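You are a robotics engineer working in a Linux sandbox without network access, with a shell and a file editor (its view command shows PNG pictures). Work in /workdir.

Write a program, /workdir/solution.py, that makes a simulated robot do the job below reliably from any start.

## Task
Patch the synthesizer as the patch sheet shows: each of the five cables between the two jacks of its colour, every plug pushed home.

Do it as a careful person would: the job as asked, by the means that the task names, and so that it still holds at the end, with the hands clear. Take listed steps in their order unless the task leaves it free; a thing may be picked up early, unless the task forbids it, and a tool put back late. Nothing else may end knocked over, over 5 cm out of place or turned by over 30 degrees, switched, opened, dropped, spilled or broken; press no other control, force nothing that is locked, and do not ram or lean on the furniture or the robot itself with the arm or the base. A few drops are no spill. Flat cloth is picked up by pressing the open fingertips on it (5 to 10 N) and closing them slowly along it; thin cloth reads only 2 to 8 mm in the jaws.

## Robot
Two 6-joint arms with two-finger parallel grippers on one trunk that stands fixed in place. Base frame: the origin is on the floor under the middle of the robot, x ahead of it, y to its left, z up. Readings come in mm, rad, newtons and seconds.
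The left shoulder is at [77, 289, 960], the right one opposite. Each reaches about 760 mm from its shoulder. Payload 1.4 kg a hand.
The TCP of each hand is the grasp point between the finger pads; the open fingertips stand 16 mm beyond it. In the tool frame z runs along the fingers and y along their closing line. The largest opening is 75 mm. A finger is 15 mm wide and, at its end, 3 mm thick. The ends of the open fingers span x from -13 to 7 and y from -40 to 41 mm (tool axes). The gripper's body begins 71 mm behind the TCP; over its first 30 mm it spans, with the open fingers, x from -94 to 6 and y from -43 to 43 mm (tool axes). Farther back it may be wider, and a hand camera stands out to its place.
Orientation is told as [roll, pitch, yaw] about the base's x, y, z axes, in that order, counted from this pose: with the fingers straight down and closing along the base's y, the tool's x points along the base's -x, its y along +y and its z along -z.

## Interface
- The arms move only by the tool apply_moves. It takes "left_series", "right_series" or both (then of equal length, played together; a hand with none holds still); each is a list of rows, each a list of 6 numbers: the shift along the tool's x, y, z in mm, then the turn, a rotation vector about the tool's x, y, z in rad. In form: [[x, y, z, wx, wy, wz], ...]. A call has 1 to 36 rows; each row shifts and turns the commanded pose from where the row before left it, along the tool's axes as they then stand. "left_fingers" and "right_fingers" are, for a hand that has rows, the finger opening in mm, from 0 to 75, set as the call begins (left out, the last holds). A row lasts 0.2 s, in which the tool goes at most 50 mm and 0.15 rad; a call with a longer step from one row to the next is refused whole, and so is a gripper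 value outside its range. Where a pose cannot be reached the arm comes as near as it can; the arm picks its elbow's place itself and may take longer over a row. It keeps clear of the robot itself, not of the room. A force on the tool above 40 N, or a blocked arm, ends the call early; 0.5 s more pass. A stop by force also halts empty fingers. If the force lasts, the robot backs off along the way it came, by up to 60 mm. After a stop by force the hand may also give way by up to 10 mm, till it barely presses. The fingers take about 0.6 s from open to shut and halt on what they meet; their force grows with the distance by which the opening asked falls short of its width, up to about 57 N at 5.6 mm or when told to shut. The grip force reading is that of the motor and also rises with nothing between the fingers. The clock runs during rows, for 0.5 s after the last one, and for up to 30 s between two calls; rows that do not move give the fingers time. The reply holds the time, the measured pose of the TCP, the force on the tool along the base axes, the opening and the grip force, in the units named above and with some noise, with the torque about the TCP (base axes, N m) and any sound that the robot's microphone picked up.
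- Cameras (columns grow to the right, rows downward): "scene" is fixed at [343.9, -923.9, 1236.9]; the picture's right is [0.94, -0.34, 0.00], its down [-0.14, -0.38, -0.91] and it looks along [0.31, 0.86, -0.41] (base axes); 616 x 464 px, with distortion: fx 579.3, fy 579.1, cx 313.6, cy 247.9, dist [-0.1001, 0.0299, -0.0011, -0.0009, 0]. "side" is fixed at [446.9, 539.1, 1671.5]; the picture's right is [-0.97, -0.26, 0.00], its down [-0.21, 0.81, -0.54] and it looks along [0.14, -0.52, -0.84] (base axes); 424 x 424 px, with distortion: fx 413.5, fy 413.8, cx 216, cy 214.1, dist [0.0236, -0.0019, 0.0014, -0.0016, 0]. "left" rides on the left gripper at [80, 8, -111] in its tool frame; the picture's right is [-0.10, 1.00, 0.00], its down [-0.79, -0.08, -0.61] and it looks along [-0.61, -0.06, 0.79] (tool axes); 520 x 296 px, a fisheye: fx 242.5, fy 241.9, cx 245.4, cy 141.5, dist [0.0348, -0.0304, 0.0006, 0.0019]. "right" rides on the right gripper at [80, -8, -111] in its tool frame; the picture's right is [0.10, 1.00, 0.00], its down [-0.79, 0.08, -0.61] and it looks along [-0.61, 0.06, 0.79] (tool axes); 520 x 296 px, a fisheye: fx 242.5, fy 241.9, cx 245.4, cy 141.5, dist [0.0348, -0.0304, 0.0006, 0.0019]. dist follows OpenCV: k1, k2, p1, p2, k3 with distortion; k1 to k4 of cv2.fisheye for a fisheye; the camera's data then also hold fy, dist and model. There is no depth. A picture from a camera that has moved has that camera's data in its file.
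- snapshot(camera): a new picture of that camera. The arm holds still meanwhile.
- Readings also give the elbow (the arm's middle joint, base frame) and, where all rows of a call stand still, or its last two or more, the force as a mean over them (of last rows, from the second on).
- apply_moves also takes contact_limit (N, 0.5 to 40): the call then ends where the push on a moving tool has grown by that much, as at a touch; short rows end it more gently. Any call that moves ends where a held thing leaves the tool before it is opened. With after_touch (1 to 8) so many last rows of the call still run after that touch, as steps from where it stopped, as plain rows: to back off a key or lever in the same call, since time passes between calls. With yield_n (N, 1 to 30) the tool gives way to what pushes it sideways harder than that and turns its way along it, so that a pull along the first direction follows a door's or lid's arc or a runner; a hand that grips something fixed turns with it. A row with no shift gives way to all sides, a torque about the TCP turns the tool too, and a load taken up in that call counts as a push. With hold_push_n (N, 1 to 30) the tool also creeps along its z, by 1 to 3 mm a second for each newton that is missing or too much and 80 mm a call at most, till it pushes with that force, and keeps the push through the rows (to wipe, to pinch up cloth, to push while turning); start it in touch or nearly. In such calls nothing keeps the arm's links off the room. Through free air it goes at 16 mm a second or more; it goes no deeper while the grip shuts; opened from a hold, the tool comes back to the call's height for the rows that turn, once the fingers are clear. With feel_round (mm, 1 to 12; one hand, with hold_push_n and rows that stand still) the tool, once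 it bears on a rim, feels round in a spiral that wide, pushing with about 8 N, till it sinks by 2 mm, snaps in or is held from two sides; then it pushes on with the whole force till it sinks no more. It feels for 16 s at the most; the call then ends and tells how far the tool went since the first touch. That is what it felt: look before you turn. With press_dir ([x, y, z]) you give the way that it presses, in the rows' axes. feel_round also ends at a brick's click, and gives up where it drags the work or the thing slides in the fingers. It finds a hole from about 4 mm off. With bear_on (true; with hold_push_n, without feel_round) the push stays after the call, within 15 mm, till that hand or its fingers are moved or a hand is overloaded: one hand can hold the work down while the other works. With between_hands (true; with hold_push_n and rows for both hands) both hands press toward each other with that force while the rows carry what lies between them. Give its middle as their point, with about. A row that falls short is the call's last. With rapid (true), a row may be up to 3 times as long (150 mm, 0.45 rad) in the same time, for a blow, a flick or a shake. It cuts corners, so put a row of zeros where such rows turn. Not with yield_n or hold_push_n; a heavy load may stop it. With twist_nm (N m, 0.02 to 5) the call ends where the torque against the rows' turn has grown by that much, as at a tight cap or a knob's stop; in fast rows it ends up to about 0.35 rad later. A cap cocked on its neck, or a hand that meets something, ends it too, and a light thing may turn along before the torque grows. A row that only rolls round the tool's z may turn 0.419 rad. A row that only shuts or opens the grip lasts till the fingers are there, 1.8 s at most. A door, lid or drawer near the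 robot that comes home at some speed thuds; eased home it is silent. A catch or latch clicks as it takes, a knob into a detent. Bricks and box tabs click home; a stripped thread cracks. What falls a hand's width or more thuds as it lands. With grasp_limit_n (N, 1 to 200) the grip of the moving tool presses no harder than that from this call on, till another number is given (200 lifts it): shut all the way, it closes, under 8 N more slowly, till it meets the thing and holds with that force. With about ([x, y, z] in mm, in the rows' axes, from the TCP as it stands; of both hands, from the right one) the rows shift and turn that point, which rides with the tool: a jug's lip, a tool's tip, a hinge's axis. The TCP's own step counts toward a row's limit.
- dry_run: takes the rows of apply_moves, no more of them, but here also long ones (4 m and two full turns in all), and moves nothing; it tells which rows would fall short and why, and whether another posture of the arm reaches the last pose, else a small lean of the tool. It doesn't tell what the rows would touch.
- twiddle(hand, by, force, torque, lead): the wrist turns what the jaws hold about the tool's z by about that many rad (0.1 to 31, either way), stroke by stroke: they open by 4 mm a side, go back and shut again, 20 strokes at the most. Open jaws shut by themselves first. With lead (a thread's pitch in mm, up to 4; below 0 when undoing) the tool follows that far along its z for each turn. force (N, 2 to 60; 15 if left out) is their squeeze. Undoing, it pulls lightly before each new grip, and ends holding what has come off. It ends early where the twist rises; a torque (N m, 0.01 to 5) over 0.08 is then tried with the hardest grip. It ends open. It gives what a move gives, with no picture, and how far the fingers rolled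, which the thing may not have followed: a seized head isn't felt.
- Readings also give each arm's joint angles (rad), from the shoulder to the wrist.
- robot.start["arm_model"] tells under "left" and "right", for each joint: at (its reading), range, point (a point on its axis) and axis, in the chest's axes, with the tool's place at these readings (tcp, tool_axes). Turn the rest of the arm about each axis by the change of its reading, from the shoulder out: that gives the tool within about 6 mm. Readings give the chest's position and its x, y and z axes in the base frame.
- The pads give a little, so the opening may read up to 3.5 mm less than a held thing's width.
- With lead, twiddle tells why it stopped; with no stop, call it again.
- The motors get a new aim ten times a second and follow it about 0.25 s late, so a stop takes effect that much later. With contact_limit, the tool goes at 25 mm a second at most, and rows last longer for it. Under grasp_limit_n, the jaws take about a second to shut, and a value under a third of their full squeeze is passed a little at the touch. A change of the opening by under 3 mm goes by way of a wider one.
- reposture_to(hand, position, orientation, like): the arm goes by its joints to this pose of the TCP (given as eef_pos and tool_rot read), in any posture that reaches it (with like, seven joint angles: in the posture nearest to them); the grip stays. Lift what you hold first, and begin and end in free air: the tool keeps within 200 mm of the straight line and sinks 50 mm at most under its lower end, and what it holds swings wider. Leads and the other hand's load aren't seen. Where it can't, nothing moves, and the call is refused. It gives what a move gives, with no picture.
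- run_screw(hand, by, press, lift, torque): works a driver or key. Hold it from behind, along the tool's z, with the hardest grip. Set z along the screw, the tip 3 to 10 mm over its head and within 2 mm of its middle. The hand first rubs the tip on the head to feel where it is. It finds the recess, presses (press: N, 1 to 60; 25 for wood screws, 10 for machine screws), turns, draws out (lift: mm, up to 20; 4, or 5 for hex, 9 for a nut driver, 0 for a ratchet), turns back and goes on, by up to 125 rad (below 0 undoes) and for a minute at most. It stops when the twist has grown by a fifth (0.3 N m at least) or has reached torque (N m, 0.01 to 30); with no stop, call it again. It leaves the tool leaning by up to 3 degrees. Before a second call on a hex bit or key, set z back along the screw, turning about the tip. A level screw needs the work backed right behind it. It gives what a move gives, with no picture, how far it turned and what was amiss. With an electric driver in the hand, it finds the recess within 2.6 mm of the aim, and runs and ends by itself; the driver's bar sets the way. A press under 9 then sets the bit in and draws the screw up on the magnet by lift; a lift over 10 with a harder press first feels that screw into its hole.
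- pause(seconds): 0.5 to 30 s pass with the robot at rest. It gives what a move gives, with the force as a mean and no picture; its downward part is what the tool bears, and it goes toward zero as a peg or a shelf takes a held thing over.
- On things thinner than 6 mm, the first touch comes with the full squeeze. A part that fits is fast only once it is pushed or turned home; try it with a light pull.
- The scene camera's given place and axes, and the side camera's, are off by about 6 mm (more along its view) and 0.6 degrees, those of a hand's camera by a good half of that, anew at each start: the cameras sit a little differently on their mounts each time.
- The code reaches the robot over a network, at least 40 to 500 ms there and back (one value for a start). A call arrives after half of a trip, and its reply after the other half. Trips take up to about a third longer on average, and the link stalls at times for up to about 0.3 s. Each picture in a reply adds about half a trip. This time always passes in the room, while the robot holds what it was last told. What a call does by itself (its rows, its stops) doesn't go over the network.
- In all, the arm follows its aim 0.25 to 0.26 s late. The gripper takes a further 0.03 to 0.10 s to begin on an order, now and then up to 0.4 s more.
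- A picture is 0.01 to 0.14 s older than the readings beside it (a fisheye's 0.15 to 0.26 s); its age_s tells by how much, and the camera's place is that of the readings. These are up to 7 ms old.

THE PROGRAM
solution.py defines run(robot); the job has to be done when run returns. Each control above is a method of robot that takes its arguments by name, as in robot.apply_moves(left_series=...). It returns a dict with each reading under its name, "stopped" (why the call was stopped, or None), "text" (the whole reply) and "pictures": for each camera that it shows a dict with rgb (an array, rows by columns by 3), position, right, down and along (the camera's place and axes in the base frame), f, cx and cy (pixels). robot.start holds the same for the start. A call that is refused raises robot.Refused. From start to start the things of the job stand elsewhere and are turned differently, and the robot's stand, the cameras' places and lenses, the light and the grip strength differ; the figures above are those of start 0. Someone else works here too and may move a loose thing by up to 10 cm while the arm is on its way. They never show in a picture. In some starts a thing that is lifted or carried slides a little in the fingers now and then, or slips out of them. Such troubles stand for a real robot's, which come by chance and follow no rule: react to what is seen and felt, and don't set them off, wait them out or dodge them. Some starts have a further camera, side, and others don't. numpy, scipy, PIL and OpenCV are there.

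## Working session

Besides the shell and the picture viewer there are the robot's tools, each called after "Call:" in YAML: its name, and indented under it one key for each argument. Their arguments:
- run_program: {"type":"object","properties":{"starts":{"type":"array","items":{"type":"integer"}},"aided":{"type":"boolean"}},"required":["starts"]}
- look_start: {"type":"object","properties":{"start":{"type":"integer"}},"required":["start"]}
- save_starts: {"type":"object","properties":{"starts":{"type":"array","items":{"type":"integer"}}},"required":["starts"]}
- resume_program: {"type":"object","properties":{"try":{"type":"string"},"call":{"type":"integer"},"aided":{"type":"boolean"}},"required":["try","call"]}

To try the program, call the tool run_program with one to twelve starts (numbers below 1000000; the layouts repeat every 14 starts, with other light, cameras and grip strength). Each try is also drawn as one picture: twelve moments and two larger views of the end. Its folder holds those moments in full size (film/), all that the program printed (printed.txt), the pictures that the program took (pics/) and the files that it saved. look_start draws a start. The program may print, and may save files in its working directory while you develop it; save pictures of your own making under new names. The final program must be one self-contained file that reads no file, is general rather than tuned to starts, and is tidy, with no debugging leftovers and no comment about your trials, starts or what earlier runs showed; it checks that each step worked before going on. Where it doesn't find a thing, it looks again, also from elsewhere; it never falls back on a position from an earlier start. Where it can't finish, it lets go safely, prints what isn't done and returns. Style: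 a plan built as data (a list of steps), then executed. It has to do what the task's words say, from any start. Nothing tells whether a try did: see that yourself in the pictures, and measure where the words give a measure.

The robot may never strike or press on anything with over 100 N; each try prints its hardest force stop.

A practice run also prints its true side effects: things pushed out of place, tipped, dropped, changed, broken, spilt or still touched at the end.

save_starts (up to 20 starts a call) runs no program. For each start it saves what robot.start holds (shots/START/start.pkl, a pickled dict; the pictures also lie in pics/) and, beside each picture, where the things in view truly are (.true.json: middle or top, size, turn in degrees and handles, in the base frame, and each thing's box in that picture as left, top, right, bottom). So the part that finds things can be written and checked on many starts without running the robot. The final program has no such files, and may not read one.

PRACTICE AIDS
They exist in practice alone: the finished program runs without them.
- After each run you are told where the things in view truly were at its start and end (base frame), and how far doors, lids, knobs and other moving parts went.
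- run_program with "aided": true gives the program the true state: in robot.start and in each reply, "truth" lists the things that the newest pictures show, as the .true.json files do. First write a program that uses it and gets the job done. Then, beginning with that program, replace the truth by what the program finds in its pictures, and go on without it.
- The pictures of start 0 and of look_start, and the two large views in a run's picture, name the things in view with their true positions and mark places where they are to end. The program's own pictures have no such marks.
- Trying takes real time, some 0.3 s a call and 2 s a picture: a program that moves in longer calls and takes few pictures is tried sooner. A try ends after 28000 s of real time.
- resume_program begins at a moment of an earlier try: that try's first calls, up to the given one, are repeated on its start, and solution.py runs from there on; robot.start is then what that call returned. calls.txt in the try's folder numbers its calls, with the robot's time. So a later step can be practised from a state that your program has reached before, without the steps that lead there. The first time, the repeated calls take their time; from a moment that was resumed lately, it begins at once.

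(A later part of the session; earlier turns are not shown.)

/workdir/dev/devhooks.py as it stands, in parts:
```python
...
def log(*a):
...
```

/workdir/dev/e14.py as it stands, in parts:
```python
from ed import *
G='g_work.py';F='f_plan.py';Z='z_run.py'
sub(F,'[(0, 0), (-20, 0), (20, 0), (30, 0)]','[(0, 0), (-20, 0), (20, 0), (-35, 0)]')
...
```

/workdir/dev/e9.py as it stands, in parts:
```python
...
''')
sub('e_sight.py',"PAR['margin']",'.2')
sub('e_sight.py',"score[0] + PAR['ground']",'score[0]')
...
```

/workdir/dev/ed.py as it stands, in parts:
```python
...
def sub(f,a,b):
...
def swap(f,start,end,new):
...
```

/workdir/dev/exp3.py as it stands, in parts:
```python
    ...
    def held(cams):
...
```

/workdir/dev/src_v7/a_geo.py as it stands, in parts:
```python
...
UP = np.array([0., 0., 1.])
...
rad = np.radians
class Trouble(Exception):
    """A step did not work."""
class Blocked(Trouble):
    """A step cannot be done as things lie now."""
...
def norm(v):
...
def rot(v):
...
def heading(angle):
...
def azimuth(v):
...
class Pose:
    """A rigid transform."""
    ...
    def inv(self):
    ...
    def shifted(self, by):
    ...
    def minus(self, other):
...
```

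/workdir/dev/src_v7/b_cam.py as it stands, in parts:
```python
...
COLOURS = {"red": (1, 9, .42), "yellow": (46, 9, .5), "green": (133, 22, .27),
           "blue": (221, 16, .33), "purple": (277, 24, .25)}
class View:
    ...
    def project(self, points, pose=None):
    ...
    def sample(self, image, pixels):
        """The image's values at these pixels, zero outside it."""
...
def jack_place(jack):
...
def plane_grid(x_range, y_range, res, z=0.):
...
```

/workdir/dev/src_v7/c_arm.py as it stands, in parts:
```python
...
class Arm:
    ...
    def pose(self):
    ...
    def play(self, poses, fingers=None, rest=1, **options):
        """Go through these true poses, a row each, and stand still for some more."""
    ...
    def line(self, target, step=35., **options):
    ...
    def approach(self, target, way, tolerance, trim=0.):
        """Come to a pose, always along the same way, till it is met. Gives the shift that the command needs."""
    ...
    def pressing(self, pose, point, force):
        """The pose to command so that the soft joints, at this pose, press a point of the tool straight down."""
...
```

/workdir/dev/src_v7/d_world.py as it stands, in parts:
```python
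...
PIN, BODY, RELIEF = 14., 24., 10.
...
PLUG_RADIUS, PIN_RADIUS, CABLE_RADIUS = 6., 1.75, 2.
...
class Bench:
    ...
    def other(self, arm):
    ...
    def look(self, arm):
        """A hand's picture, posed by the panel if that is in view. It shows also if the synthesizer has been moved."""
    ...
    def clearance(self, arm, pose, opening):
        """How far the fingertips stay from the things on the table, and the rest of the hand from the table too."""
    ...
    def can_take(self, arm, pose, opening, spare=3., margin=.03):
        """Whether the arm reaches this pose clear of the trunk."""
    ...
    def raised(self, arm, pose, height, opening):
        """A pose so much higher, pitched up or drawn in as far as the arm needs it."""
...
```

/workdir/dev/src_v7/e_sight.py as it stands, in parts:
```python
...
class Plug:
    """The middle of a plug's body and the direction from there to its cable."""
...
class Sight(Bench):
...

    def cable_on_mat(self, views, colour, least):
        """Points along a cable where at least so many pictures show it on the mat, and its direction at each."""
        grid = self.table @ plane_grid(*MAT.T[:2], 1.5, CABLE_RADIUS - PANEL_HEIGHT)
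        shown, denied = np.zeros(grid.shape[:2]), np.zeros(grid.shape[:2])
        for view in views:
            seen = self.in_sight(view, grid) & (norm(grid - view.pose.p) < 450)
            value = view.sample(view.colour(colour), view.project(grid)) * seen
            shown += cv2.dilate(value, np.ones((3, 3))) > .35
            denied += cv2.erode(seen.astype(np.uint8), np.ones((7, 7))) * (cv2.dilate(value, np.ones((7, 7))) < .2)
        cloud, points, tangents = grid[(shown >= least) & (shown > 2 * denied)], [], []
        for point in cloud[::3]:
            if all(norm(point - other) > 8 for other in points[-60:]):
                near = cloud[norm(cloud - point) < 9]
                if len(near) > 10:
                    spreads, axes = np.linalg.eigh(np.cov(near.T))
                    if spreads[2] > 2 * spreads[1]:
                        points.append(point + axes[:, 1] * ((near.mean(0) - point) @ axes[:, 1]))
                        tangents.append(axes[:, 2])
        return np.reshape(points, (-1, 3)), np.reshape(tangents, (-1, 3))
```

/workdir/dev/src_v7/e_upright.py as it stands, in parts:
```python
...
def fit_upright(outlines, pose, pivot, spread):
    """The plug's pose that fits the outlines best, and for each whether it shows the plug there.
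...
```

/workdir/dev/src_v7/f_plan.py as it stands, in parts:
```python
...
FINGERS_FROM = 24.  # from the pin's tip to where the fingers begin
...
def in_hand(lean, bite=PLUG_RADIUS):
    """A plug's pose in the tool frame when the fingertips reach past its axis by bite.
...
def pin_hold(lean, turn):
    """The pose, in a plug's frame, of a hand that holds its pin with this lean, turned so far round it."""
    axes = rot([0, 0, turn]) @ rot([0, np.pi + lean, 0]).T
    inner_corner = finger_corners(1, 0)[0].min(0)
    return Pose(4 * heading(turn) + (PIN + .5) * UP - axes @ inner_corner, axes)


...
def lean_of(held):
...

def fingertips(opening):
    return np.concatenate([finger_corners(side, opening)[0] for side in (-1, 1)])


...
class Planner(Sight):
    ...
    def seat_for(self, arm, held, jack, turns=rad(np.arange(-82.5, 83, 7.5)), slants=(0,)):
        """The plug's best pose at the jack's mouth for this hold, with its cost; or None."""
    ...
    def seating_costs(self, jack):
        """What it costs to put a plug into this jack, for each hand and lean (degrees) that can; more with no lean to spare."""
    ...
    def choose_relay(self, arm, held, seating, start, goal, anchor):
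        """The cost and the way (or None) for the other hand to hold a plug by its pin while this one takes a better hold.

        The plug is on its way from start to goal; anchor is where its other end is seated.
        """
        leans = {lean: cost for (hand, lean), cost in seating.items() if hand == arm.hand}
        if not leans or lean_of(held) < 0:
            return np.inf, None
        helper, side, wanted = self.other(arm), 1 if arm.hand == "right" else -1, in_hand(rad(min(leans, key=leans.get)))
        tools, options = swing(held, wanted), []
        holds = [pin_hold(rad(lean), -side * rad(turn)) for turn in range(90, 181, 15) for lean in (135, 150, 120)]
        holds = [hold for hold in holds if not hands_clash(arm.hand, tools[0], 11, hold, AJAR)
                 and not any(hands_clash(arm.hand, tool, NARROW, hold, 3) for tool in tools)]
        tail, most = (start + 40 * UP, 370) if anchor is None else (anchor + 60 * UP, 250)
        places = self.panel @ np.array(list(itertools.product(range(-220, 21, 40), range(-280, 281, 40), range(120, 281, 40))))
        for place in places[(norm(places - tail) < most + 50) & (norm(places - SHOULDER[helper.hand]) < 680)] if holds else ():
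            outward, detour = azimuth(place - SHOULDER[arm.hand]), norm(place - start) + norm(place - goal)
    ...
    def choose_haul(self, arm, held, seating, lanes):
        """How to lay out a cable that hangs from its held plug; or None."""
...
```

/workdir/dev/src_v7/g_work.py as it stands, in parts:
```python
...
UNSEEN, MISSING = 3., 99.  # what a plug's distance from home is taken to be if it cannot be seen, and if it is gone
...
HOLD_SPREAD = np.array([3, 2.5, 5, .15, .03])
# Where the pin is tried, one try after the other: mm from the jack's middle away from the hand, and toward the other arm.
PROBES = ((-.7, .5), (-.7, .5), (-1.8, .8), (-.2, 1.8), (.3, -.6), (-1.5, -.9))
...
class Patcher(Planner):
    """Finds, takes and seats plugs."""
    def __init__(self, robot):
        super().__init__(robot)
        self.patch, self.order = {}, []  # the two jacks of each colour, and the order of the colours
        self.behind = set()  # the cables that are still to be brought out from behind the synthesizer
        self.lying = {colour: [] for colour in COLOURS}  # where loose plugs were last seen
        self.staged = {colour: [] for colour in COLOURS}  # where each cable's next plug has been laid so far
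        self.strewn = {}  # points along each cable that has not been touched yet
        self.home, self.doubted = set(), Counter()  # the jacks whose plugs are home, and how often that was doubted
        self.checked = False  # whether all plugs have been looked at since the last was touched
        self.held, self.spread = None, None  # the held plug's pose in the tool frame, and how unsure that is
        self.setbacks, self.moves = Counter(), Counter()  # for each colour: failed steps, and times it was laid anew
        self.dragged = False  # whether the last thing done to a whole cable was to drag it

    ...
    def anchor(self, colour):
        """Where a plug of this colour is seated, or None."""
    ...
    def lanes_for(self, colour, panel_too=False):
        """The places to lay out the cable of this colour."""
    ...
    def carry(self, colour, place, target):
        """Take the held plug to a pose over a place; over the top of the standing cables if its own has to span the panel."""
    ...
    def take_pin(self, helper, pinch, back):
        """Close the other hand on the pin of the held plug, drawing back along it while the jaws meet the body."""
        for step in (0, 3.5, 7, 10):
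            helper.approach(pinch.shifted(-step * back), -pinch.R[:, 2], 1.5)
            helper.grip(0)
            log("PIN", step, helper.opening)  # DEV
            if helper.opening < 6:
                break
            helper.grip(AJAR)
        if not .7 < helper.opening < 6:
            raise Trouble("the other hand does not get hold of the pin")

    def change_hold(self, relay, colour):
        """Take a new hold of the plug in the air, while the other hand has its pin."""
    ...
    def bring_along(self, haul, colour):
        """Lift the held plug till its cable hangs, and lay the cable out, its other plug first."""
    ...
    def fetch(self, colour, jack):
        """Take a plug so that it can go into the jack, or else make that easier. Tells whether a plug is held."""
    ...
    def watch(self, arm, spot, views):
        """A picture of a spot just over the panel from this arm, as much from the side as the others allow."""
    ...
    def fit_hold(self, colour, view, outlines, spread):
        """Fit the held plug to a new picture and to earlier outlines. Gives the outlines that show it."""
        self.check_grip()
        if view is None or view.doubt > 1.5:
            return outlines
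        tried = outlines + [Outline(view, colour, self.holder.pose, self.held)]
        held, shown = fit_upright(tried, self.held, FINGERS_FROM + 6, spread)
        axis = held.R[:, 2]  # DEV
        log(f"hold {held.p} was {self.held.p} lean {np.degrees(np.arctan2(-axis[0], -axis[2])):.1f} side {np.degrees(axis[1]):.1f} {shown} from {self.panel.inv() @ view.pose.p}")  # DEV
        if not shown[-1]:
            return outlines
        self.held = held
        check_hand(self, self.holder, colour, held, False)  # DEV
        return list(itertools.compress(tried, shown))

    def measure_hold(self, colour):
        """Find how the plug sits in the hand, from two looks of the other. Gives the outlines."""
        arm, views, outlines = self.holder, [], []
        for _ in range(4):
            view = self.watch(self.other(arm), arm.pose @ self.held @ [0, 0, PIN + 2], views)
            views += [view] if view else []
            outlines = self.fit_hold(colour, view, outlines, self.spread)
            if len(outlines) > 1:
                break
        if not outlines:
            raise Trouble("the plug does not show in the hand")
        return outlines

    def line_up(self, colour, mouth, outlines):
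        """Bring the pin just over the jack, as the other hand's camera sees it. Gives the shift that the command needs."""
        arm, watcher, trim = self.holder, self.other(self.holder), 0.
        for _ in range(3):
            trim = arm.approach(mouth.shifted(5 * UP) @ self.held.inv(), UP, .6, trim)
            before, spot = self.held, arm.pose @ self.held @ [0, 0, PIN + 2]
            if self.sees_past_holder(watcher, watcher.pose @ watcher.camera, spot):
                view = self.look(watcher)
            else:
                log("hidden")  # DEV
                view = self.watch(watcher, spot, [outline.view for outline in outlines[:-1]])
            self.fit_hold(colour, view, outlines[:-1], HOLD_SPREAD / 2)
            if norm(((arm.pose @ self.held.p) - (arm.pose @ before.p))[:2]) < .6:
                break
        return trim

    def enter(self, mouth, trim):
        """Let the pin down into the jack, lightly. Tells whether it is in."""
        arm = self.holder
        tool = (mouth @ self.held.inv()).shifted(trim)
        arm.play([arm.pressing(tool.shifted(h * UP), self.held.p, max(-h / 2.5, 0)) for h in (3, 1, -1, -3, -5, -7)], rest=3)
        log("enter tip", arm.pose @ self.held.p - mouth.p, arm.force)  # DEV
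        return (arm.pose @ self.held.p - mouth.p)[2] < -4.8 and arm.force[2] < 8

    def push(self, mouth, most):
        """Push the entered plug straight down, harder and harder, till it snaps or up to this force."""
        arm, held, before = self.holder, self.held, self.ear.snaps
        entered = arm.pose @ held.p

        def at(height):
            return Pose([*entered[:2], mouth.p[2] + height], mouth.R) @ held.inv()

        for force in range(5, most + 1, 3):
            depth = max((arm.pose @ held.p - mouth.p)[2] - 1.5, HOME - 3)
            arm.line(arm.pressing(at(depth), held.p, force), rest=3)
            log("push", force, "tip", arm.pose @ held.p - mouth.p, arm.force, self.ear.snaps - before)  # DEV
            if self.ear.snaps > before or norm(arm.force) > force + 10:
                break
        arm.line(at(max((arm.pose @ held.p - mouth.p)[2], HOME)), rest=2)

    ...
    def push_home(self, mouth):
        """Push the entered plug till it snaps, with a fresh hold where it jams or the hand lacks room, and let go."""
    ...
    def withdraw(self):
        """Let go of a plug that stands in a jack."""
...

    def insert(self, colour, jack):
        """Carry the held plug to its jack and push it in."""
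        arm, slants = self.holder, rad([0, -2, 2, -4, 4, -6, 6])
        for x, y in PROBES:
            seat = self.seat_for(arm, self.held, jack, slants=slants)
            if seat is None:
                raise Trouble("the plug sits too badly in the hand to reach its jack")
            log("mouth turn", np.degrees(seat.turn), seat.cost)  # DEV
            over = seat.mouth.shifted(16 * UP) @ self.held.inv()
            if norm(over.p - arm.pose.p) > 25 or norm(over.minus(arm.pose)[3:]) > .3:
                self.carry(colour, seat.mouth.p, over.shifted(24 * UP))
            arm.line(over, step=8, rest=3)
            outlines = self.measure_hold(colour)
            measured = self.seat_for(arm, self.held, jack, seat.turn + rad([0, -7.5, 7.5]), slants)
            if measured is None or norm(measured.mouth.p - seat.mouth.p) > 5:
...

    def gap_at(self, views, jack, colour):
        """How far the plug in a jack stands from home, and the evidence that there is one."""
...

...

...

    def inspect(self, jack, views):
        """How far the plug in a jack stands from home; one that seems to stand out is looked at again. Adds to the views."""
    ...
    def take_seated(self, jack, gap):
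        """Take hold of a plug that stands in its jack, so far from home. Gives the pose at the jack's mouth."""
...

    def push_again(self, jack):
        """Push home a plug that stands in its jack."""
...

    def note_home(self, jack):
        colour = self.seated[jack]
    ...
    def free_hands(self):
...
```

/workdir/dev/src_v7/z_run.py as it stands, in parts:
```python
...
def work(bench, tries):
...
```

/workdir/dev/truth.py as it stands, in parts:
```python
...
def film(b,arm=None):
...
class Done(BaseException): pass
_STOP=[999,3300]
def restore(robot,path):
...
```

```bash
cd /workdir/dev; cat > _e.py <<'E'
from ed import *
# relay
sub('f_plan.py',"(PIN + .5) * UP - axes @ inner_corner","(PIN - 1) * UP - axes @ inner_corner")
sub('f_plan.py',"in_hand(rad(min(leans, key=leans.get)))","in_hand(rad(min(leans, key=leans.get)), 8)")
sub('g_work.py',"for step in (0, 3.5, 7, 10):","for step in (-3.5, 0, 3.5, 7):")
sub('f_plan.py','''def fingertips(opening):''','''def squared(held):
    """The same hold with the plug lying flat between the jaws."""
    axes = rot([0, np.pi + lean_of(held), 0])
    return Pose(held @ (PIN * UP) - axes @ (PIN * UP), axes)


def fingertips(opening):''')
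sub('g_work.py',"fit_upright(tried, self.held, FINGERS_FROM + 6, spread)","fit_upright(tried, squared(self.held), FINGERS_FROM + 6, spread)")
swap('g_work.py','# Where the pin is tried','\nWay =','''AIM = np.array([-.7, .5, 0])  # where the pin is set down: from the jack's middle away from the hand, and toward the other arm
RUBS = (2.5, 4.5)  # the circles in which it is then rubbed round
''')
sub('e_sight.py','''    def cable_on_mat(self, views, colour, least):''','''    def cable_at(self, jack, views):
        """The points of cables that lie on the panel round a jack, as two or more pictures agree; from the jack's middle."""
        grid = plane_grid((-14, 14), (-14, 14), 1., CABLE_RADIUS).reshape(-1, 3)
        pixels, found = [view.project(self.panel @ (jack_place(jack) + grid)) for view in views], np.zeros(len(grid), bool)
        seen = np.array([view.sample(view.clear, places) > 0 for view, places in zip(views, pixels)])
        for colour in COLOURS:
            shown = np.array([view.sample(view.colour(colour), places) > .4 for view, places in zip(views, pixels)])
            found |= ((shown & seen).sum(0) > 1) & (shown | ~seen).all(0)
        return (grid[found & (norm(grid) < 14)] * [1, 1, 0]) @ self.panel.R.T

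    def cable_on_mat(self, views, colour, least):''')
swap('g_work.py','    def measure_hold(','    def line_up(','''    def measure_hold(self, colour, shunned):
        """Find how the plug sits in the hand, from two looks of the other that differ from the shunned. Gives the outlines."""
        arm, views, outlines = self.holder, list(shunned), []
        for _ in range(4):
            view = self.watch(self.other(arm), arm.pose @ self.held @ [0, 0, PIN + 2], views)
            views += [view] if view else []
            outlines = self.fit_hold(colour, view, outlines, self.spread)
            if len(outlines) > 1:
                break
        if not outlines:
            raise Trouble("the plug does not show in the hand")
        return outlines

    def touching(self, tool, height):
        """The command for the held pin to stand so far over the panel; or, below 0, to press on it or sink into a jack."""
        return self.holder.pressing(tool.shifted(height * UP), self.held.p, max(-height / 2.5, 0))

    def sweep(self, mouth, cable, turn):
        """Slide the pin over the panel to push a cable off the jack, each way in turn. Tells whether that was called for and could be done."""
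        if (norm(cable) < PLUG_RADIUS + 1).sum() < 5:
            return False
        arm, middle = self.holder, cable[norm(cable) < norm(cable).min() + 3].mean(0)
        across = heading(azimuth(np.linalg.eigh(np.cov(cable.T))[1][:, 2]) + np.pi / 2)
        across, tool = across * np.copysign(1, across @ middle) * (-1) ** (turn // 2), mouth @ self.held.inv()
        for way, side in itertools.product((across, -across), (5 * (-1) ** turn, -5 * (-1) ** turn)):
            track = [tool.shifted(side * np.cross(UP, way) + s * way) for s in np.linspace(middle @ way - 9, 22, 12)]
            if all(self.can_take(arm, pose, 12) and min(self.clearance(arm, pose, 12)) > 2 for pose in track):
                log("SWEEP", way @ self.panel.R, side, middle @ self.panel.R, len(cable))  # DEV
                trim = arm.approach(track[0].shifted(7 * UP), UP, 1.5)
                arm.play([self.touching(track[0].shifted(trim), height) for height in (4, 1, -2)]
                         + [self.touching(pose.shifted(trim), -2) for pose in track], rest=2)
                log("swept to", (arm.pose @ self.held.p - mouth.p) @ self.panel.R, arm.force); film(self, self.other(arm))  # DEV
                arm.line(track[-1].shifted(20 * UP), step=6)
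                return True
        return False

''')
swap('g_work.py','    def enter(','    def push(','''    def enter(self, mouth, trim):
        """Let the pin down into the jack, lightly, and rub it round if it stands on the rim. Tells whether it is in."""
        arm, tool = self.holder, (mouth @ self.held.inv()).shifted(trim)
        ways = [[self.touching(tool, height) for height in (3, 1, -1, -3, -5)]]
        ways += [[self.touching(tool.shifted(radius * heading(turn)), -5) for turn in rad(range(0, 390, 24))] for radius in RUBS]
        for way in ways:
            arm.play(way + [self.touching(tool, -7)], rest=3)
            log("enter tip", arm.pose @ self.held.p - mouth.p, arm.force)  # DEV
            if (arm.pose @ self.held.p - mouth.p)[2] < -4.8 and arm.force[2] < 8:
                return True
        return False

''')
sub('g_work.py','''            if self.ear.snaps > before or norm(arm.force) > force + 10:
                break
''','''            self.strained = arm.force[2] > 16
            if self.ear.snaps > before or norm(arm.force) > force + 10:
                break
''')
sub('g_work.py','''        self.dragged = False  #''','''        self.strained = False  # whether the last push took more force than a plug needs
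        self.dragged = False  #''')
swap('g_work.py','    def insert(','    def gap_at(','''    def mend_hold(self, colour, jack):
        """Take a better hold of a plug that does not go into its jack."""
        arm, place = self.holder, self.panel @ jack_place(jack)
        _, relay = self.choose_relay(arm, self.held, self.seating_costs(jack), arm.pose.p, place, self.anchor(colour))
        if relay is None:
            raise Trouble("the plug sits too badly in the hand")
        self.change_hold(relay, colour)

    def insert(self, colour, jack):
        """Carry the held plug to its jack, clear that of cables, and push the plug in."""
        arm, slants, views, sweeps, misses = self.holder, rad([0, -2, 2, -4, 4, -6, 6]), [], 0, 0
        for _ in range(9):
            seat = self.seat_for(arm, self.held, jack, slants=slants)
            if seat is None or misses == 3:
                self.mend_hold(colour, jack)
                misses = 0
                continue
            log("mouth turn", np.degrees(seat.turn), seat.cost)  # DEV
            over = seat.mouth.shifted(16 * UP) @ self.held.inv()
            if norm(over.p - arm.pose.p) > 35 or norm(over.minus(arm.pose)[3:]) > .3:
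                self.carry(colour, seat.mouth.p, over.shifted(24 * UP))
            arm.line(over, step=8, rest=3)
            outlines = self.measure_hold(colour, views[-misses:][:1] if misses else [])
            views = [outline.view for outline in outlines]
            seat = self.seat_for(arm, self.held, jack, seat.turn + rad([0, -7.5, 7.5]), slants)
            if seat is None or norm((seat.mouth.p - arm.pose @ self.held.p)[:2]) > 20:
                continue
            if sweeps < 4 and self.sweep(seat.mouth, self.cable_at(jack, views), sweeps):
                sweeps += 1
                continue
            mouth = seat.mouth.shifted(seat.mouth.R @ (AIM * [1, 1 if arm.hand == "right" else -1, 0]))
            if self.enter(mouth, self.line_up(colour, mouth, outlines)):
                self.seated[jack] = colour
                self.push_home(mouth)
                return
            arm.line(arm.pose.shifted(12 * UP), step=6)
            misses += 1
        raise Trouble("the pin does not find the jack")

''')
swap('g_work.py','    def push_again(','    def note_home(','''    def pull_out(self, jack):
        """Draw the held plug out of its jack, harder and harder."""
        arm, tool = self.holder, self.holder.pose
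        for force in range(6, 31, 4):
            if arm.pose.p[2] < tool.p[2] + 7:
                arm.line(arm.pressing(tool.shifted(5 * UP), self.held.p, -force), rest=2)
                log("pull", force, arm.pose.p - tool.p, arm.force, arm.opening)  # DEV
        if arm.pose.p[2] < tool.p[2] + 7 or not 7 < arm.opening < 14:
            arm.line(tool, rest=2)
            self.withdraw()
            raise Blocked("the plug does not come out of its jack")
        self.home.discard(jack)
        del self.seated[jack]
        self.ear.home, self.spread = len(self.home), HOLD_SPREAD
        arm.line(self.raised(arm, tool, 50, 12), step=10)

    def seat_again(self, colour, jack):
        """Push home a plug that stands in its jack; every other time, take it out and put it in anew."""
        gap = self.inspect(jack, [])
        if gap == MISSING:
            self.lying[self.seated.pop(jack)] = [Plug(self.panel @ jack_place(jack), UP)]
            raise Trouble("the plug does not stand in its jack")
        mouth = self.take_seated(jack, np.clip(gap, 1, 6))
        if self.doubted[jack] in (2, 4):
            self.pull_out(jack)
            self.insert(colour, jack)
        else:
            self.push_home(mouth)

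    def unplug(self, colour, seating):
        """Pull the seated plug of a cable whose other plug cannot be had, and lay the whole cable out anew."""
        jack, self.staged[colour] = next(jack for jack in self.seated if self.seated[jack] == colour), []
        self.take_seated(jack, 0)
        haul = self.choose_haul(self.holder, self.held, seating, self.lanes_for(colour))
        if not haul:
            self.withdraw()
            raise Blocked(f"the {colour} cable cannot be laid out anew")
        self.pull_out(jack)
        self.bring_along(haul, colour)

    def plug_in(self, colour, jack):
        """One try at getting a plug of this colour home in this jack. Tells whether it is; else the cable may lie better."""
        self.checked, before = False, self.ear.snaps
        if jack in self.seated:
            self.seat_again(colour, jack)
        elif self.fetch(colour, jack):
            self.insert(colour, jack)
        else:
            return False
        snapped = self.ear.snaps > before
        if self.strained or not snapped:
            gap = self.inspect(jack, [])
            trusted = gap == UNSEEN and (snapped or self.doubted[jack]) or self.doubted[jack] > 3 and gap < 4
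            if gap > 2.6 and not trusted:
                self.doubted[jack] += 1
                self.ear.home -= snapped
                raise Trouble("the plug does not go home")
            self.ear.home += not snapped
        self.note_home(jack)
        return True

''')
E
python _e.py; cat > exp10.py <<'E'

def run(robot):
    b,order,tries=restore(robot,'/workdir/runs/022_start43/ck_401.pkl')
    b.strained=False
    _STOP[0]=sum(tries.values())+1;_STOP[1]=9999
    try: work(b,tries)
    except Done: pass
    b.free_hands()
E
cd ..; python dev/build.py dev/exp10.py
```

```text
(no output)
```

Call:
resume_program:
  try: "022_start43"
  call: 401
  aided: true

```text
start 43: the program ran to its end; ended at 750 s after 66 calls; force stops 0; side effects: none; picture: runs/024_start43/film.png
truly, at the start (base frame, mm): red patch cable middle [579.0, 285.0, 746.0]; red patch plug middle [470.0, 307.0, 750.0], turned -90.0 degrees; red patch plug middle [470.0, 263.0, 750.0], turned -90.0 degrees; yellow patch cable middle [579.0, 190.0, 746.0]; yellow patch plug middle [470.0, 212.0, 750.0], turned -90.0 degrees; yellow patch plug middle [470.0, 168.0, 750.0], turned -90.0 degrees; green patch cable middle [579.0, -290.0, 746.0]; green patch plug middle [470.0, -268.0, 750.0], turned -90.0 degrees; green patch plug middle [470.0, -312.0, 750.0], turned -90.0 degrees; blue patch cable middle [579.0, -385.0, 746.0]; blue patch plug middle [470.0, -363.0, 750.0], turned -90.0 degrees; blue patch plug middle [470.0, -407.0, 750.0], turned -90.0 degrees; purple patch cable middle [710.0, -21.0, 746.0]; purple patch plug middle [688.0, -130.0, 750.0], turned 0.0 degrees; purple patch plug middle [732.0, -130.0, 750.0], turned 0.0 degrees; desk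 synthesizer middle [525.0, -50.0, 777.0], turned -90.0 degrees
truly, at the end (base frame, mm): red patch cable middle [579.0, 285.0, 746.0]; red patch plug middle [470.0, 307.0, 750.0], turned -90.0 degrees; red patch plug middle [470.0, 263.0, 750.0], turned -90.0 degrees; yellow patch cable middle [579.0, 190.0, 746.0]; yellow patch plug middle [470.0, 212.0, 750.0], turned -90.0 degrees; yellow patch plug middle [470.0, 168.0, 750.0], turned -90.0 degrees; green patch cable middle [518.0, -101.0, 907.0]; green patch plug middle [523.0, -122.0, 806.0], turned -87.0 degrees; green patch plug middle [477.0, -74.0, 806.0], turned -28.0 degrees; blue patch cable middle [490.0, -98.0, 827.0]; blue patch plug middle [477.0, -122.0, 806.0], turned -81.0 degrees; blue patch plug middle [523.0, -74.0, 807.0], turned -167.0 degrees; purple patch cable middle [600.0, -543.0, 739.0]; purple patch plug middle [501.0, -561.0, 743.0], turned -77.0 degrees; purple patch plug middle [507.0, -487.0, 741.0], turned -128.0 degrees
```

```bash
cd /workdir; grep -v "^  left t\|^  right t\|^look\|cheapest\|terms" runs/024_start43/log.txt | cut -c1-200 | tail -60
```

```text
CHECKPOINT 401 6
========= a green plug into IN jack 4
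[pic 1 right]
[pic 2 right]
    green at [ -52.  -253.7  -45.5] heading 39 rise 0 evidence 1.85
    green at [ 75.6 228.6 -45.5] heading 0 rise 0 evidence 0.00
    green at [ 57.5 271.8 -45.5] heading 0 rise 0 evidence 0.00
    green at [105.8  83.1 -45.5] heading 0 rise 0 evidence 0.00
    green at [172.1  83.4 -45.5] heading 0 rise 0 evidence 0.00
    green at [147.6 102.6 -45.5] heading 0 rise 0 evidence 0.00
    green at [187.3  32.2 -45.5] heading 0 rise 0 evidence 0.00
LYING green ['[ -52.  -253.7  -45.5] head 39 rise 0 ev 1.8'] TRUE ['[  0.  -72.   12.5] head 0 rise 90', '[ -53.4 -254.8  -45.5] head 38 rise 0']
grasp right lean 75 roll 0 skew -24 bite 6.0 direct True cost 4.8 room 3.8 open 32.0 deeper 0.0 clutter 0/65
[pic 3 right]
refit by [-1.4  1.5  0.2] turn 0 evidence 0.94 [1. 1. 0. 1.]
set down off by [ 3.7  0.1 -2.3  0.5 -1.2 -0.2]
[pic 4 right]
   INHAND tip [35.8 -0.5 16.8] model [30.   0.  18.3] lean 79.2 ERR [-5.1 -2.   2.6]
mouth turn 0.0 1.4140999988921792
[pic 5 left]
hold [36.2 -0.2 16.9] was [30.   0.  18.3] lean 81.2 side 0.5 [np.True_] from [-51.4 192.6 125.5]
   INHAND tip [34.4 -3.  18.8] model [36.2 -0.2 16.9] lean 77.0 ERR [ 2.2 -2.9  1.2]
[pic 6 left]
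hold [36.4 -0.6 17.2] was [36.2 -0.2 16.9] lean 80.6 side 0.2 [np.True_, np.True_] from [-238.2  123.3  123.2]
   INHAND tip [35.4 -3.  19. ] model [36.4 -0.6 17.2] lean 77.0 ERR [ 2.  -2.4  0.5]
SWEEP [-0.3  1.   0. ] 5 [-0.1  0.1  0. ] 183
swept to [-9.4 16.8 -0.8] [-1.2 -1.2  1.8]
[pic 7 scene]
[pic 8 left]
mouth turn 0.0 1.4394078095745253
[pic 9 left]
hold [36.4 -1.2 18.6] was [36.4 -0.6 17.2] lean 77.9 side 0.4 [np.True_] from [-51.3 192.4 126. ]
   INHAND tip [35.7 -2.4 17.1] model [36.4 -1.2 18.6] lean 81.3 ERR [-1.4 -1.1  0.9]
[pic 10 left]
hold [36.5 -1.6 18.6] was [36.4 -1.2 18.6] lean 78.0 side 1.0 [np.True_, np.True_] from [-231.4  128.4  124.3]
   INHAND tip [35.7 -2.4 17.1] model [36.5 -1.6 18.6] lean 81.3 ERR [-1.4 -0.8  1. ]
[pic 11 left]
hold [35.6 -1.9 18.5] was [36.5 -1.6 18.6] lean 77.9 side 0.3 [np.True_, np.True_] from [-231.6  128.6  124.3]
   INHAND tip [34.5 -4.  18.9] model [35.6 -1.9 18.5] lean 78.9 ERR [ 0.6 -2.1  1.1]
enter tip [-0.2  1.2 -6.9] [2.  0.5 3.3]
push 5 tip [-0.2  0.7 -9.5] [1.8 0.8 4.7] 0
regrip [ 0.2  1.1 -0.8]
push 5 tip [  0.9   0.4 -11.7] [0.5 1.3 4.6] 0
push 8 tip [  0.5   0.6 -14.6] [-2.1 -0.7 10.2] 0
   TEXT ['heard: snap']
push 11 tip [ -0.4   0.6 -20.1] [-2.2  0.2 12.2] 1
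CHECKPOINT 465 7
CUT
cpu 12.748277722000001
```

```bash
cd /workdir; cat > dev/exp10.py <<'E'

def run(robot):
    b,order,tries=restore(robot,'/workdir/runs/022_start43/ck_401.pkl')
    b.strained=False
    jack=('IN',3);plain=Patcher.enter
    def trials(self,mouth,trim):
        arm=self.holder
        for r,a in [(3,0),(3,90),(3,180),(3,270),(4.5,45),(4.5,135),(4.5,225),(4.5,315)]:
            m=mouth.shifted(r*heading(rad(a)))
            trim=arm.approach(m.shifted(5*UP)@self.held.inv(),UP,.6,trim)
            log('TRIAL',r,a,plain(self,m,trim))
            arm.line(arm.pose.shifted(16*UP),step=5,rest=2)
            self.fit_hold('green',self.look(self.other(arm)),[],HOLD_SPREAD/4)
        raise Done()
    Patcher.enter=trials
    try: b.plug_in('green',jack)
    except Done: pass
    Patcher.enter=plain
    try:
        log('MEND');b.mend_hold('green',jack)
    except Trouble as t: log('TROUBLE',t)
    b.insert('green',jack);b.note_home(jack)
    b.doubted[jack]=2;b.home.discard(jack);b.ear.home=len(b.home)
    log('AGAIN',b.plug_in('green',jack),b.ear.home,len(b.home))
    b.free_hands()
E
python dev/build.py dev/exp10.py
```

```text
(no output)
```

Call:
resume_program:
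  try: "022_start43"
  call: 401
  aided: true

```text
start 43: the program ran to its end; ended at 1015 s after 248 calls; force stops 0; side effects: none; picture: runs/025_start43/film.png
truly, at the start (base frame, mm): red patch cable middle [579.0, 285.0, 746.0]; red patch plug middle [470.0, 307.0, 750.0], turned -90.0 degrees; red patch plug middle [470.0, 263.0, 750.0], turned -90.0 degrees; yellow patch cable middle [579.0, 190.0, 746.0]; yellow patch plug middle [470.0, 212.0, 750.0], turned -90.0 degrees; yellow patch plug middle [470.0, 168.0, 750.0], turned -90.0 degrees; green patch cable middle [579.0, -290.0, 746.0]; green patch plug middle [470.0, -268.0, 750.0], turned -90.0 degrees; green patch plug middle [470.0, -312.0, 750.0], turned -90.0 degrees; blue patch cable middle [579.0, -385.0, 746.0]; blue patch plug middle [470.0, -363.0, 750.0], turned -90.0 degrees; blue patch plug middle [470.0, -407.0, 750.0], turned -90.0 degrees; purple patch cable middle [710.0, -21.0, 746.0]; purple patch plug middle [688.0, -130.0, 750.0], turned 0.0 degrees; purple patch plug middle [732.0, -130.0, 750.0], turned 0.0 degrees; desk synthesizer middle [525.0, -50.0, 777.0], turned -90.0 degrees
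truly, at the end (base frame, mm): red patch cable middle [579.0, 285.0, 746.0]; red patch plug middle [470.0, 307.0, 750.0], turned -90.0 degrees; red patch plug middle [470.0, 263.0, 750.0], turned -90.0 degrees; yellow patch cable middle [579.0, 190.0, 746.0]; yellow patch plug middle [470.0, 212.0, 750.0], turned -90.0 degrees; yellow patch plug middle [470.0, 168.0, 750.0], turned -90.0 degrees; green patch cable middle [518.0, -101.0, 907.0]; green patch plug middle [523.0, -122.0, 806.0], turned -86.0 degrees; green patch plug middle [477.0, -74.0, 806.0], turned -28.0 degrees; blue patch cable middle [487.0, -110.0, 829.0]; blue patch plug middle [477.0, -122.0, 806.0], turned -82.0 degrees; blue patch plug middle [523.0, -74.0, 807.0], turned -168.0 degrees; purple patch cable middle [600.0, -543.0, 739.0]; purple patch plug middle [501.0, -561.0, 743.0], turned -77.0 degrees; purple patch plug middle [507.0, -487.0, 741.0], turned -128.0 degrees
```

```bash
cd /workdir; grep -v "^  left t\|^  right t\|^look\|cheapest\|terms\|^\[pic\|green at" runs/025_start43/log.txt | cut -c1-200 | tail -130
```

```text
LYING green ['[ -52.  -253.7  -45.5] head 39 rise -0 ev 1.8'] TRUE ['[  0.  -72.   12.5] head 0 rise 90', '[ -53.4 -254.8  -45.5] head 38 rise 0']
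grasp right lean 75 roll 0 skew -24 bite 6.0 direct True cost 4.9 room 3.6 open 32.0 deeper 0.0 clutter 0/67
refit by [-1.4  1.4  0.3] turn 1 evidence 0.93 [1. 1. 0. 1.]
set down off by [ 3.6  0.3 -2.4  0.3 -1.1 -0.2]
   INHAND tip [35.1 -0.7 16.7] model [30.   0.  18.1] lean 79.3 ERR [-4.4 -1.9  2.4]
mouth turn 0.0 1.4136958742489008
hold [35.4 -0.3 19.9] was [30.   0.  18.1] lean 73.4 side 0.6 [np.True_] from [-51.6 192.7 126.6]
   INHAND tip [34.9 -2.7 18.6] model [35.4 -0.3 19.9] lean 77.6 ERR [-1.1 -2.5  0.8]
hold [35.6 -1.7 20. ] was [35.4 -0.3 19.9] lean 73.3 side 2.0 [np.True_, np.True_] from [-238.1  123.3  122.7]
   INHAND tip [34.9 -2.7 18.6] model [35.6 -1.7 20. ] lean 77.6 ERR [-1.2 -1.   1. ]
SWEEP [ 0.3 -1.   0. ] 5 [-0. -0.  0.] 182
swept to [ 11.5 -12.6  -1.1] [ 0.9  1.4 -1. ]
mouth turn 0.0 1.3936729408607844
hold [35.1 -1.5 18.3] was [35.6 -1.7 20. ] lean 78.7 side 0.3 [np.True_] from [-81.8 180.7 123.4]
   INHAND tip [33.7 -6.4 18.9] model [35.1 -1.5 18.3] lean 76.9 ERR [ 1.  -4.9  1. ]
hold [35.5 -2.9 18.6] was [35.1 -1.5 18.3] lean 78.9 side 0.5 [np.True_, np.True_] from [-233.4   90.   124.8]
   INHAND tip [34.7 -6.5 19.2] model [35.5 -2.9 18.6] lean 76.9 ERR [ 0.8 -3.6  0.4]
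hidden
hold [35.4 -2.9 18.7] was [35.5 -2.9 18.6] lean 78.9 side 0.3 [np.True_, np.True_] from [-255.2  123.5  117.1]
   INHAND tip [34.2 -4.  18.4] model [35.4 -2.9 18.7] lean 79.2 ERR [-0.  -1.1  1.2]
enter tip [ 1.3 -1.  -3. ] [-7.7 -0.5  8.3]
enter tip [ 0.  -0.8 -7.2] [0.8 1.7 2.8]
TRIAL 3 0 True
hold [36.5 -3.1 18.1] was [35.4 -2.9 18.7] lean 79.9 side 0.1 [np.True_] from [-256.1  123.7  116.7]
   INHAND tip [35.4 -3.8 17.4] model [36.5 -3.1 18.1] lean 80.9 ERR [-0.5 -0.7  1.2]
enter tip [ 2.4 -0.2 -2.8] [-3.9 -2.1  6.1]
enter tip [ 2.8  1.3 -2.7] [1.  0.  4.8]
enter tip [ 3.6  0.8 -2.7] [0.6 0.  2.8]
TRIAL 3 90 False
hold [37.1 -3.3 17.5] was [36.5 -3.1 18.1] lean 80.8 side 0.1 [np.True_] from [-256.1  124.2  116.7]
   INHAND tip [35.2 -3.5 15.9] model [37.1 -3.3 17.5] lean 81.9 ERR [-1.3 -0.3  2.1]
enter tip [ 2.2  0.3 -3.1] [-2.  -0.9  4.5]
enter tip [ 2.2  2.1 -3.3] [1.1 0.2 2.9]
enter tip [ 3.1  0.8 -6.3] [8.2 1.3 0.4]
TRIAL 3 180 True
hold [36.3 -3.1 18.2] was [37.1 -3.3 17.5] lean 80.0 side 0.0 [np.True_] from [-256.2  123.9  116.8]
   INHAND tip [35.4 -3.5 16.4] model [36.3 -3.1 18.2] lean 82.1 ERR [-1.6 -0.5  1.1]
enter tip [ 1.8 -0.1 -2.8] [-1.2 -1.   3.8]
enter tip [ 0.9  3.  -5.7] [5.2 2.2 0.3]
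TRIAL 3 270 True
hold [36.7 -3.3 17.7] was [36.3 -3.1 18.2] lean 80.5 side 0.1 [np.True_] from [-256.2  123.9  116.9]
   INHAND tip [35.7 -3.2 15.9] model [36.7 -3.3 17.7] lean 81.5 ERR [-1.7  0.1  1.3]
enter tip [ 0.2 -1.  -2.7] [-1.9 -0.3  5.5]
enter tip [ 2.4 -0.7 -2.9] [-1.9 -1.1  6.4]
enter tip [ 1.8  0.3 -2.6] [ 2.5 -0.4  2.9]
TRIAL 4.5 45 False
hold [36.9 -3.3 18. ] was [36.7 -3.3 17.7] lean 80.2 side 0.0 [np.True_] from [-256.2  124.2  116.8]
   INHAND tip [35.8 -3.5 16.1] model [36.9 -3.3 18. ] lean 82.2 ERR [-1.7 -0.2  1.4]
enter tip [ 1.  -0.7 -3.2] [-5.1 -2.   7.9]
enter tip [ 2.2  1.2 -3.1] [2.  0.9 3.7]
enter tip [ 3.1  1.  -2.8] [2.1 0.  2.7]
TRIAL 4.5 135 False
hold [36.7 -3.1 18.2] was [36.9 -3.3 18. ] lean 80.3 side 0.1 [np.True_] from [-256.3  124.2  116.9]
   INHAND tip [35.6 -2.4 15.8] model [36.7 -3.1 18.2] lean 82.3 ERR [-2.2  0.7  1.5]
enter tip [ 1.2 -0.3 -3.1] [-4.5 -1.5  7.8]
enter tip [ 3.3  2.6 -2.8] [3.3 1.1 1.8]
enter tip [ 3.2  3.6 -3.8] [2.8 1.  1.5]
TRIAL 4.5 225 False
hold [37.1 -3.3 18. ] was [36.7 -3.1 18.2] lean 80.7 side 0.1 [np.True_] from [-256.4  124.4  117. ]
   INHAND tip [35.8 -3.  16.2] model [37.1 -3.3 18. ] lean 82.4 ERR [-1.6  0.3  1.5]
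enter tip [-0.6  1.3 -6.2] [1.8 0.2 2.9]
TRIAL 4.5 315 True
hold [37.1 -2.8 18.4] was [37.1 -3.3 18. ] lean 80.6 side 0.0 [np.True_] from [-256.4  124.2  117. ]
   INHAND tip [35.8 -2.4 15.3] model [37.1 -2.8 18.4] lean 81.9 ERR [-2.9  0.4  1.7]
MEND
relay right at [-97.2  -8.4 100.5] back [ 0.3 -0.8  0.5] to 60 helper lean 135 turn -90 q [ 29.   8. 154. -58. -11.  63.] [ 19.   8. 144. -38.  17.  58.] [-32.  29. 119. -40. -46.   8.] cost 2.5 of 21
PIN -3.5 2.2
   INHAND tip [ -0.9 -20.9   7.8] model [37.1 -2.8 18.4] lean -114.7 ERR [  5.2 -42.8   4.6]
   INHAND tip [ -0.1 -20.1   6.2] model [28.   0.  25.8] lean -137.2 ERR [  5.2 -39.4  -0.5]
mouth turn 0.0 1.3243321316009362
hold [30.3 -0.6 26.6] was [28.   0.  25.8] lean 62.3 side 0.6 [np.True_] from [-82.4 190.  124.5]
   INHAND tip [28.6 -0.7 27.6] model [30.3 -0.6 26.6] lean 60.4 ERR [ 1.7 -0.2  1. ]
   TEXT ['left hand would fall short: row 9, 10, 11, 12 (row 9: the arm would meet the other arm; short by 6.0 mm and 0.035 rad; no clear posture reaches the last pose from here; it does with the tool
   TEXT ['left hand would fall short: row 14, 15, 16, 17, 18 (row 14: the arm would meet the other arm; short by 12.0 mm and 0.07 rad; no clear posture reaches the last pose from here; it does with th
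   TEXT ['left hand would fall short: row 12 (row 12: the arm would meet the other arm; short by 13.0 mm and 0.105 rad; no clear posture reaches the last pose from here; it does with the tool turned b
   TEXT ['left hand would fall short: row 15, 16 (row 15: the arm would meet the other arm; short by 5.0 mm and 0.052 rad; no clear posture reaches the last pose from here; it does with the tool turne
   TEXT ['left hand would fall short: row 12 (row 12: the arm would meet the other arm; short by 18.0 mm and 0.0 rad; no clear posture reaches the last pose from here; it does with the tool turned by 
   TEXT ['left hand would fall short: row 17 (row 17: the arm would meet the other arm; short by 18.0 mm and 0.0 rad; no clear posture reaches the last pose from here; it does with the tool turned by 
hold [30.4 -0.7 26.8] was [30.3 -0.6 26.6] lean 61.7 side 0.1 [np.True_, np.True_] from [-265.2  121.9  122.9]
   INHAND tip [28.6 -1.7 27.6] model [30.4 -0.7 26.8] lean 60.4 ERR [ 1.6 -1.1  1.1]
hold [29.4 -0.7 26.5] was [30.4 -0.7 26.8] lean 60.5 side 0.1 [np.True_, np.True_] from [-265.4  121.8  122.8]
   INHAND tip [28.2 -3.5 27.3] model [29.4 -0.7 26.5] lean 62.8 ERR [ 1.3 -2.8  0.7]
enter tip [-1.  -0.4 -6.5] [0.2 0.8 2.7]
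push 5 tip [ -1.   -0.8 -11.1] [-4.3 -0.1  9.6] 0
   TEXT ['heard: snap']
push 8 tip [ -1.8  -0.1 -16. ] [-2.8 -0.7 10.4] 1
gap ('IN', 3) -0.4 evidence 1.55 of 2
   TRUE gap 0.0 tilt 0
pull 6 [ 1.4 -0.4  2.6] [-2.8  0.2 -6.1] 10.4
pull 10 [ 1.7 -0.6  3.3] [-3.4  0.1 -8.3] 10.4
pull 14 [ 3.  -0.5  5. ] [-6.6 -1.5 -8.7] 10.4
pull 18 [ 3.4 -0.4  7.3] [-9.  -1.6 -8.8] 10.4
   TEXT ['heard: pop']
mouth turn 0.0 1.325538662207511
hold [30.  -0.8 25.3] was [27.   0.  27.6] lean 67.2 side 0.6 [np.True_] from [-81.6 192.2 125.3]
   INHAND tip [28.3 -2.5 27.9] model [30.  -0.8 25.3] lean 60.6 ERR [ 3.2 -1.7  0.2]
   TEXT ['left hand would fall short: row 9, 10, 11, 12 (row 9: the arm would meet the other arm; short by 9.0 mm and 0.052 rad; no clear posture reaches the last pose from here; it does with the tool
   TEXT ['left hand would fall short: row 14, 15, 16, 17, 18 (row 14: the arm would meet the other arm; short by 12.0 mm and 0.07 rad; no clear posture reaches the last pose from here; it does with th
   TEXT ['left hand would fall short: row 11, 12 (row 11: the arm would meet the other arm; short by 4.0 mm and 0.035 rad; no clear posture reaches the last pose from here; it does with the tool turne
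   TEXT ['left hand would fall short: row 16, 17 (row 16: the arm would meet the other arm; short by 6.0 mm and 0.07 rad; no clear posture reaches the last pose from here; it does with the tool turned
   TEXT ['left hand would fall short: row 12 (row 12: the arm would meet the other arm; short by 19.0 mm and 0.0 rad; no clear posture reaches the last pose from here; it does with the tool turned by 
   TEXT ['left hand would fall short: row 17 (row 17: the arm would meet the other arm; short by 20.0 mm and 0.0 rad; no clear posture reaches the last pose from here; it does with the tool turned by 
hold [29.9 -2.3 27.4] was [30.  -0.8 25.3] lean 61.9 side -0.8 [np.True_, np.True_] from [-267.4  123.8  122.2]
   INHAND tip [28.3 -2.5 27.9] model [29.9 -2.3 27.4] lean 60.6 ERR [ 1.3 -0.2  1.1]
hold [29.2 -2.1 27.1] was [29.9 -2.3 27.4] lean 61.6 side -0.2 [np.True_, np.True_] from [-267.4  123.5  122.2]
   INHAND tip [28.3 -3.1 26.5] model [29.2 -2.1 27.1] lean 63.0 ERR [-0.1 -1.   1.1]
enter tip [-0.  -0.9 -6.7] [-1.1 -1.1  2.9]
push 5 tip [  0.2  -1.9 -11.5] [-3.6 -0.3  7.3] 0
regrip [ 1.8  2.7 -0.1]
   TEXT ['heard: snap']
push 5 tip [  3.1  -0.1 -15.6] [-5.4 -1.9  7.4] 1
AGAIN True 3 4
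cpu 36.122210698
```

```bash
cd /workdir/dev; cat > _e.py <<'E'
from ed import *
sub('g_work.py',"RUBS = (2.5, 4.5)","RUBS = (3.3, 5., 6.5)")
swap('g_work.py','        for way in ways:\n            arm.play(way + [self.touching','    def push(','''        depths = []
        for way in ways:
            arm.play(way + [self.touching(tool, -7)], rest=3)
            log("enter tip", arm.pose @ self.held.p - mouth.p, arm.force)  # DEV
            depths.append((mouth.p - arm.pose @ self.held.p)[2])
            if depths[-1] > max([4.8] + [depth + 1.2 for depth in depths[:-1]][:1]) and arm.force[2] < 8:
                return True
        return False

''')
swap('g_work.py','    def pull_out(','    def seat_again(','''    def pull_out(self, jack):
        """Draw the held plug out of its jack, harder and harder."""
        arm, tool = self.holder, self.holder.pose
        for force in range(6, 31, 4):
            if arm.pose.p[2] < tool.p[2] + 11:
                arm.line(arm.pressing(tool.shifted(10 * UP), self.held.p, -force), rest=2)
                log("pull", force, arm.pose.p - tool.p, arm.force, arm.opening)  # DEV
        if arm.pose.p[2] < tool.p[2] + 11 or not 7 < arm.opening < 14:
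            arm.line(tool, rest=2)
            self.withdraw()
            raise Blocked("the plug does not come out of its jack")
        self.home.discard(jack)
        del self.seated[jack]
        arm.line(self.raised(arm, tool, 50, 12), step=10)
        self.ear.home, self.spread = len(self.home), HOLD_SPREAD

''')
E
python _e.py; sed -i 's/_STOP=\[999,3300\]/_STOP=[999,2500]/' truth.py; cd ..; python dev/build.py dev
```

```text
(no output)
```

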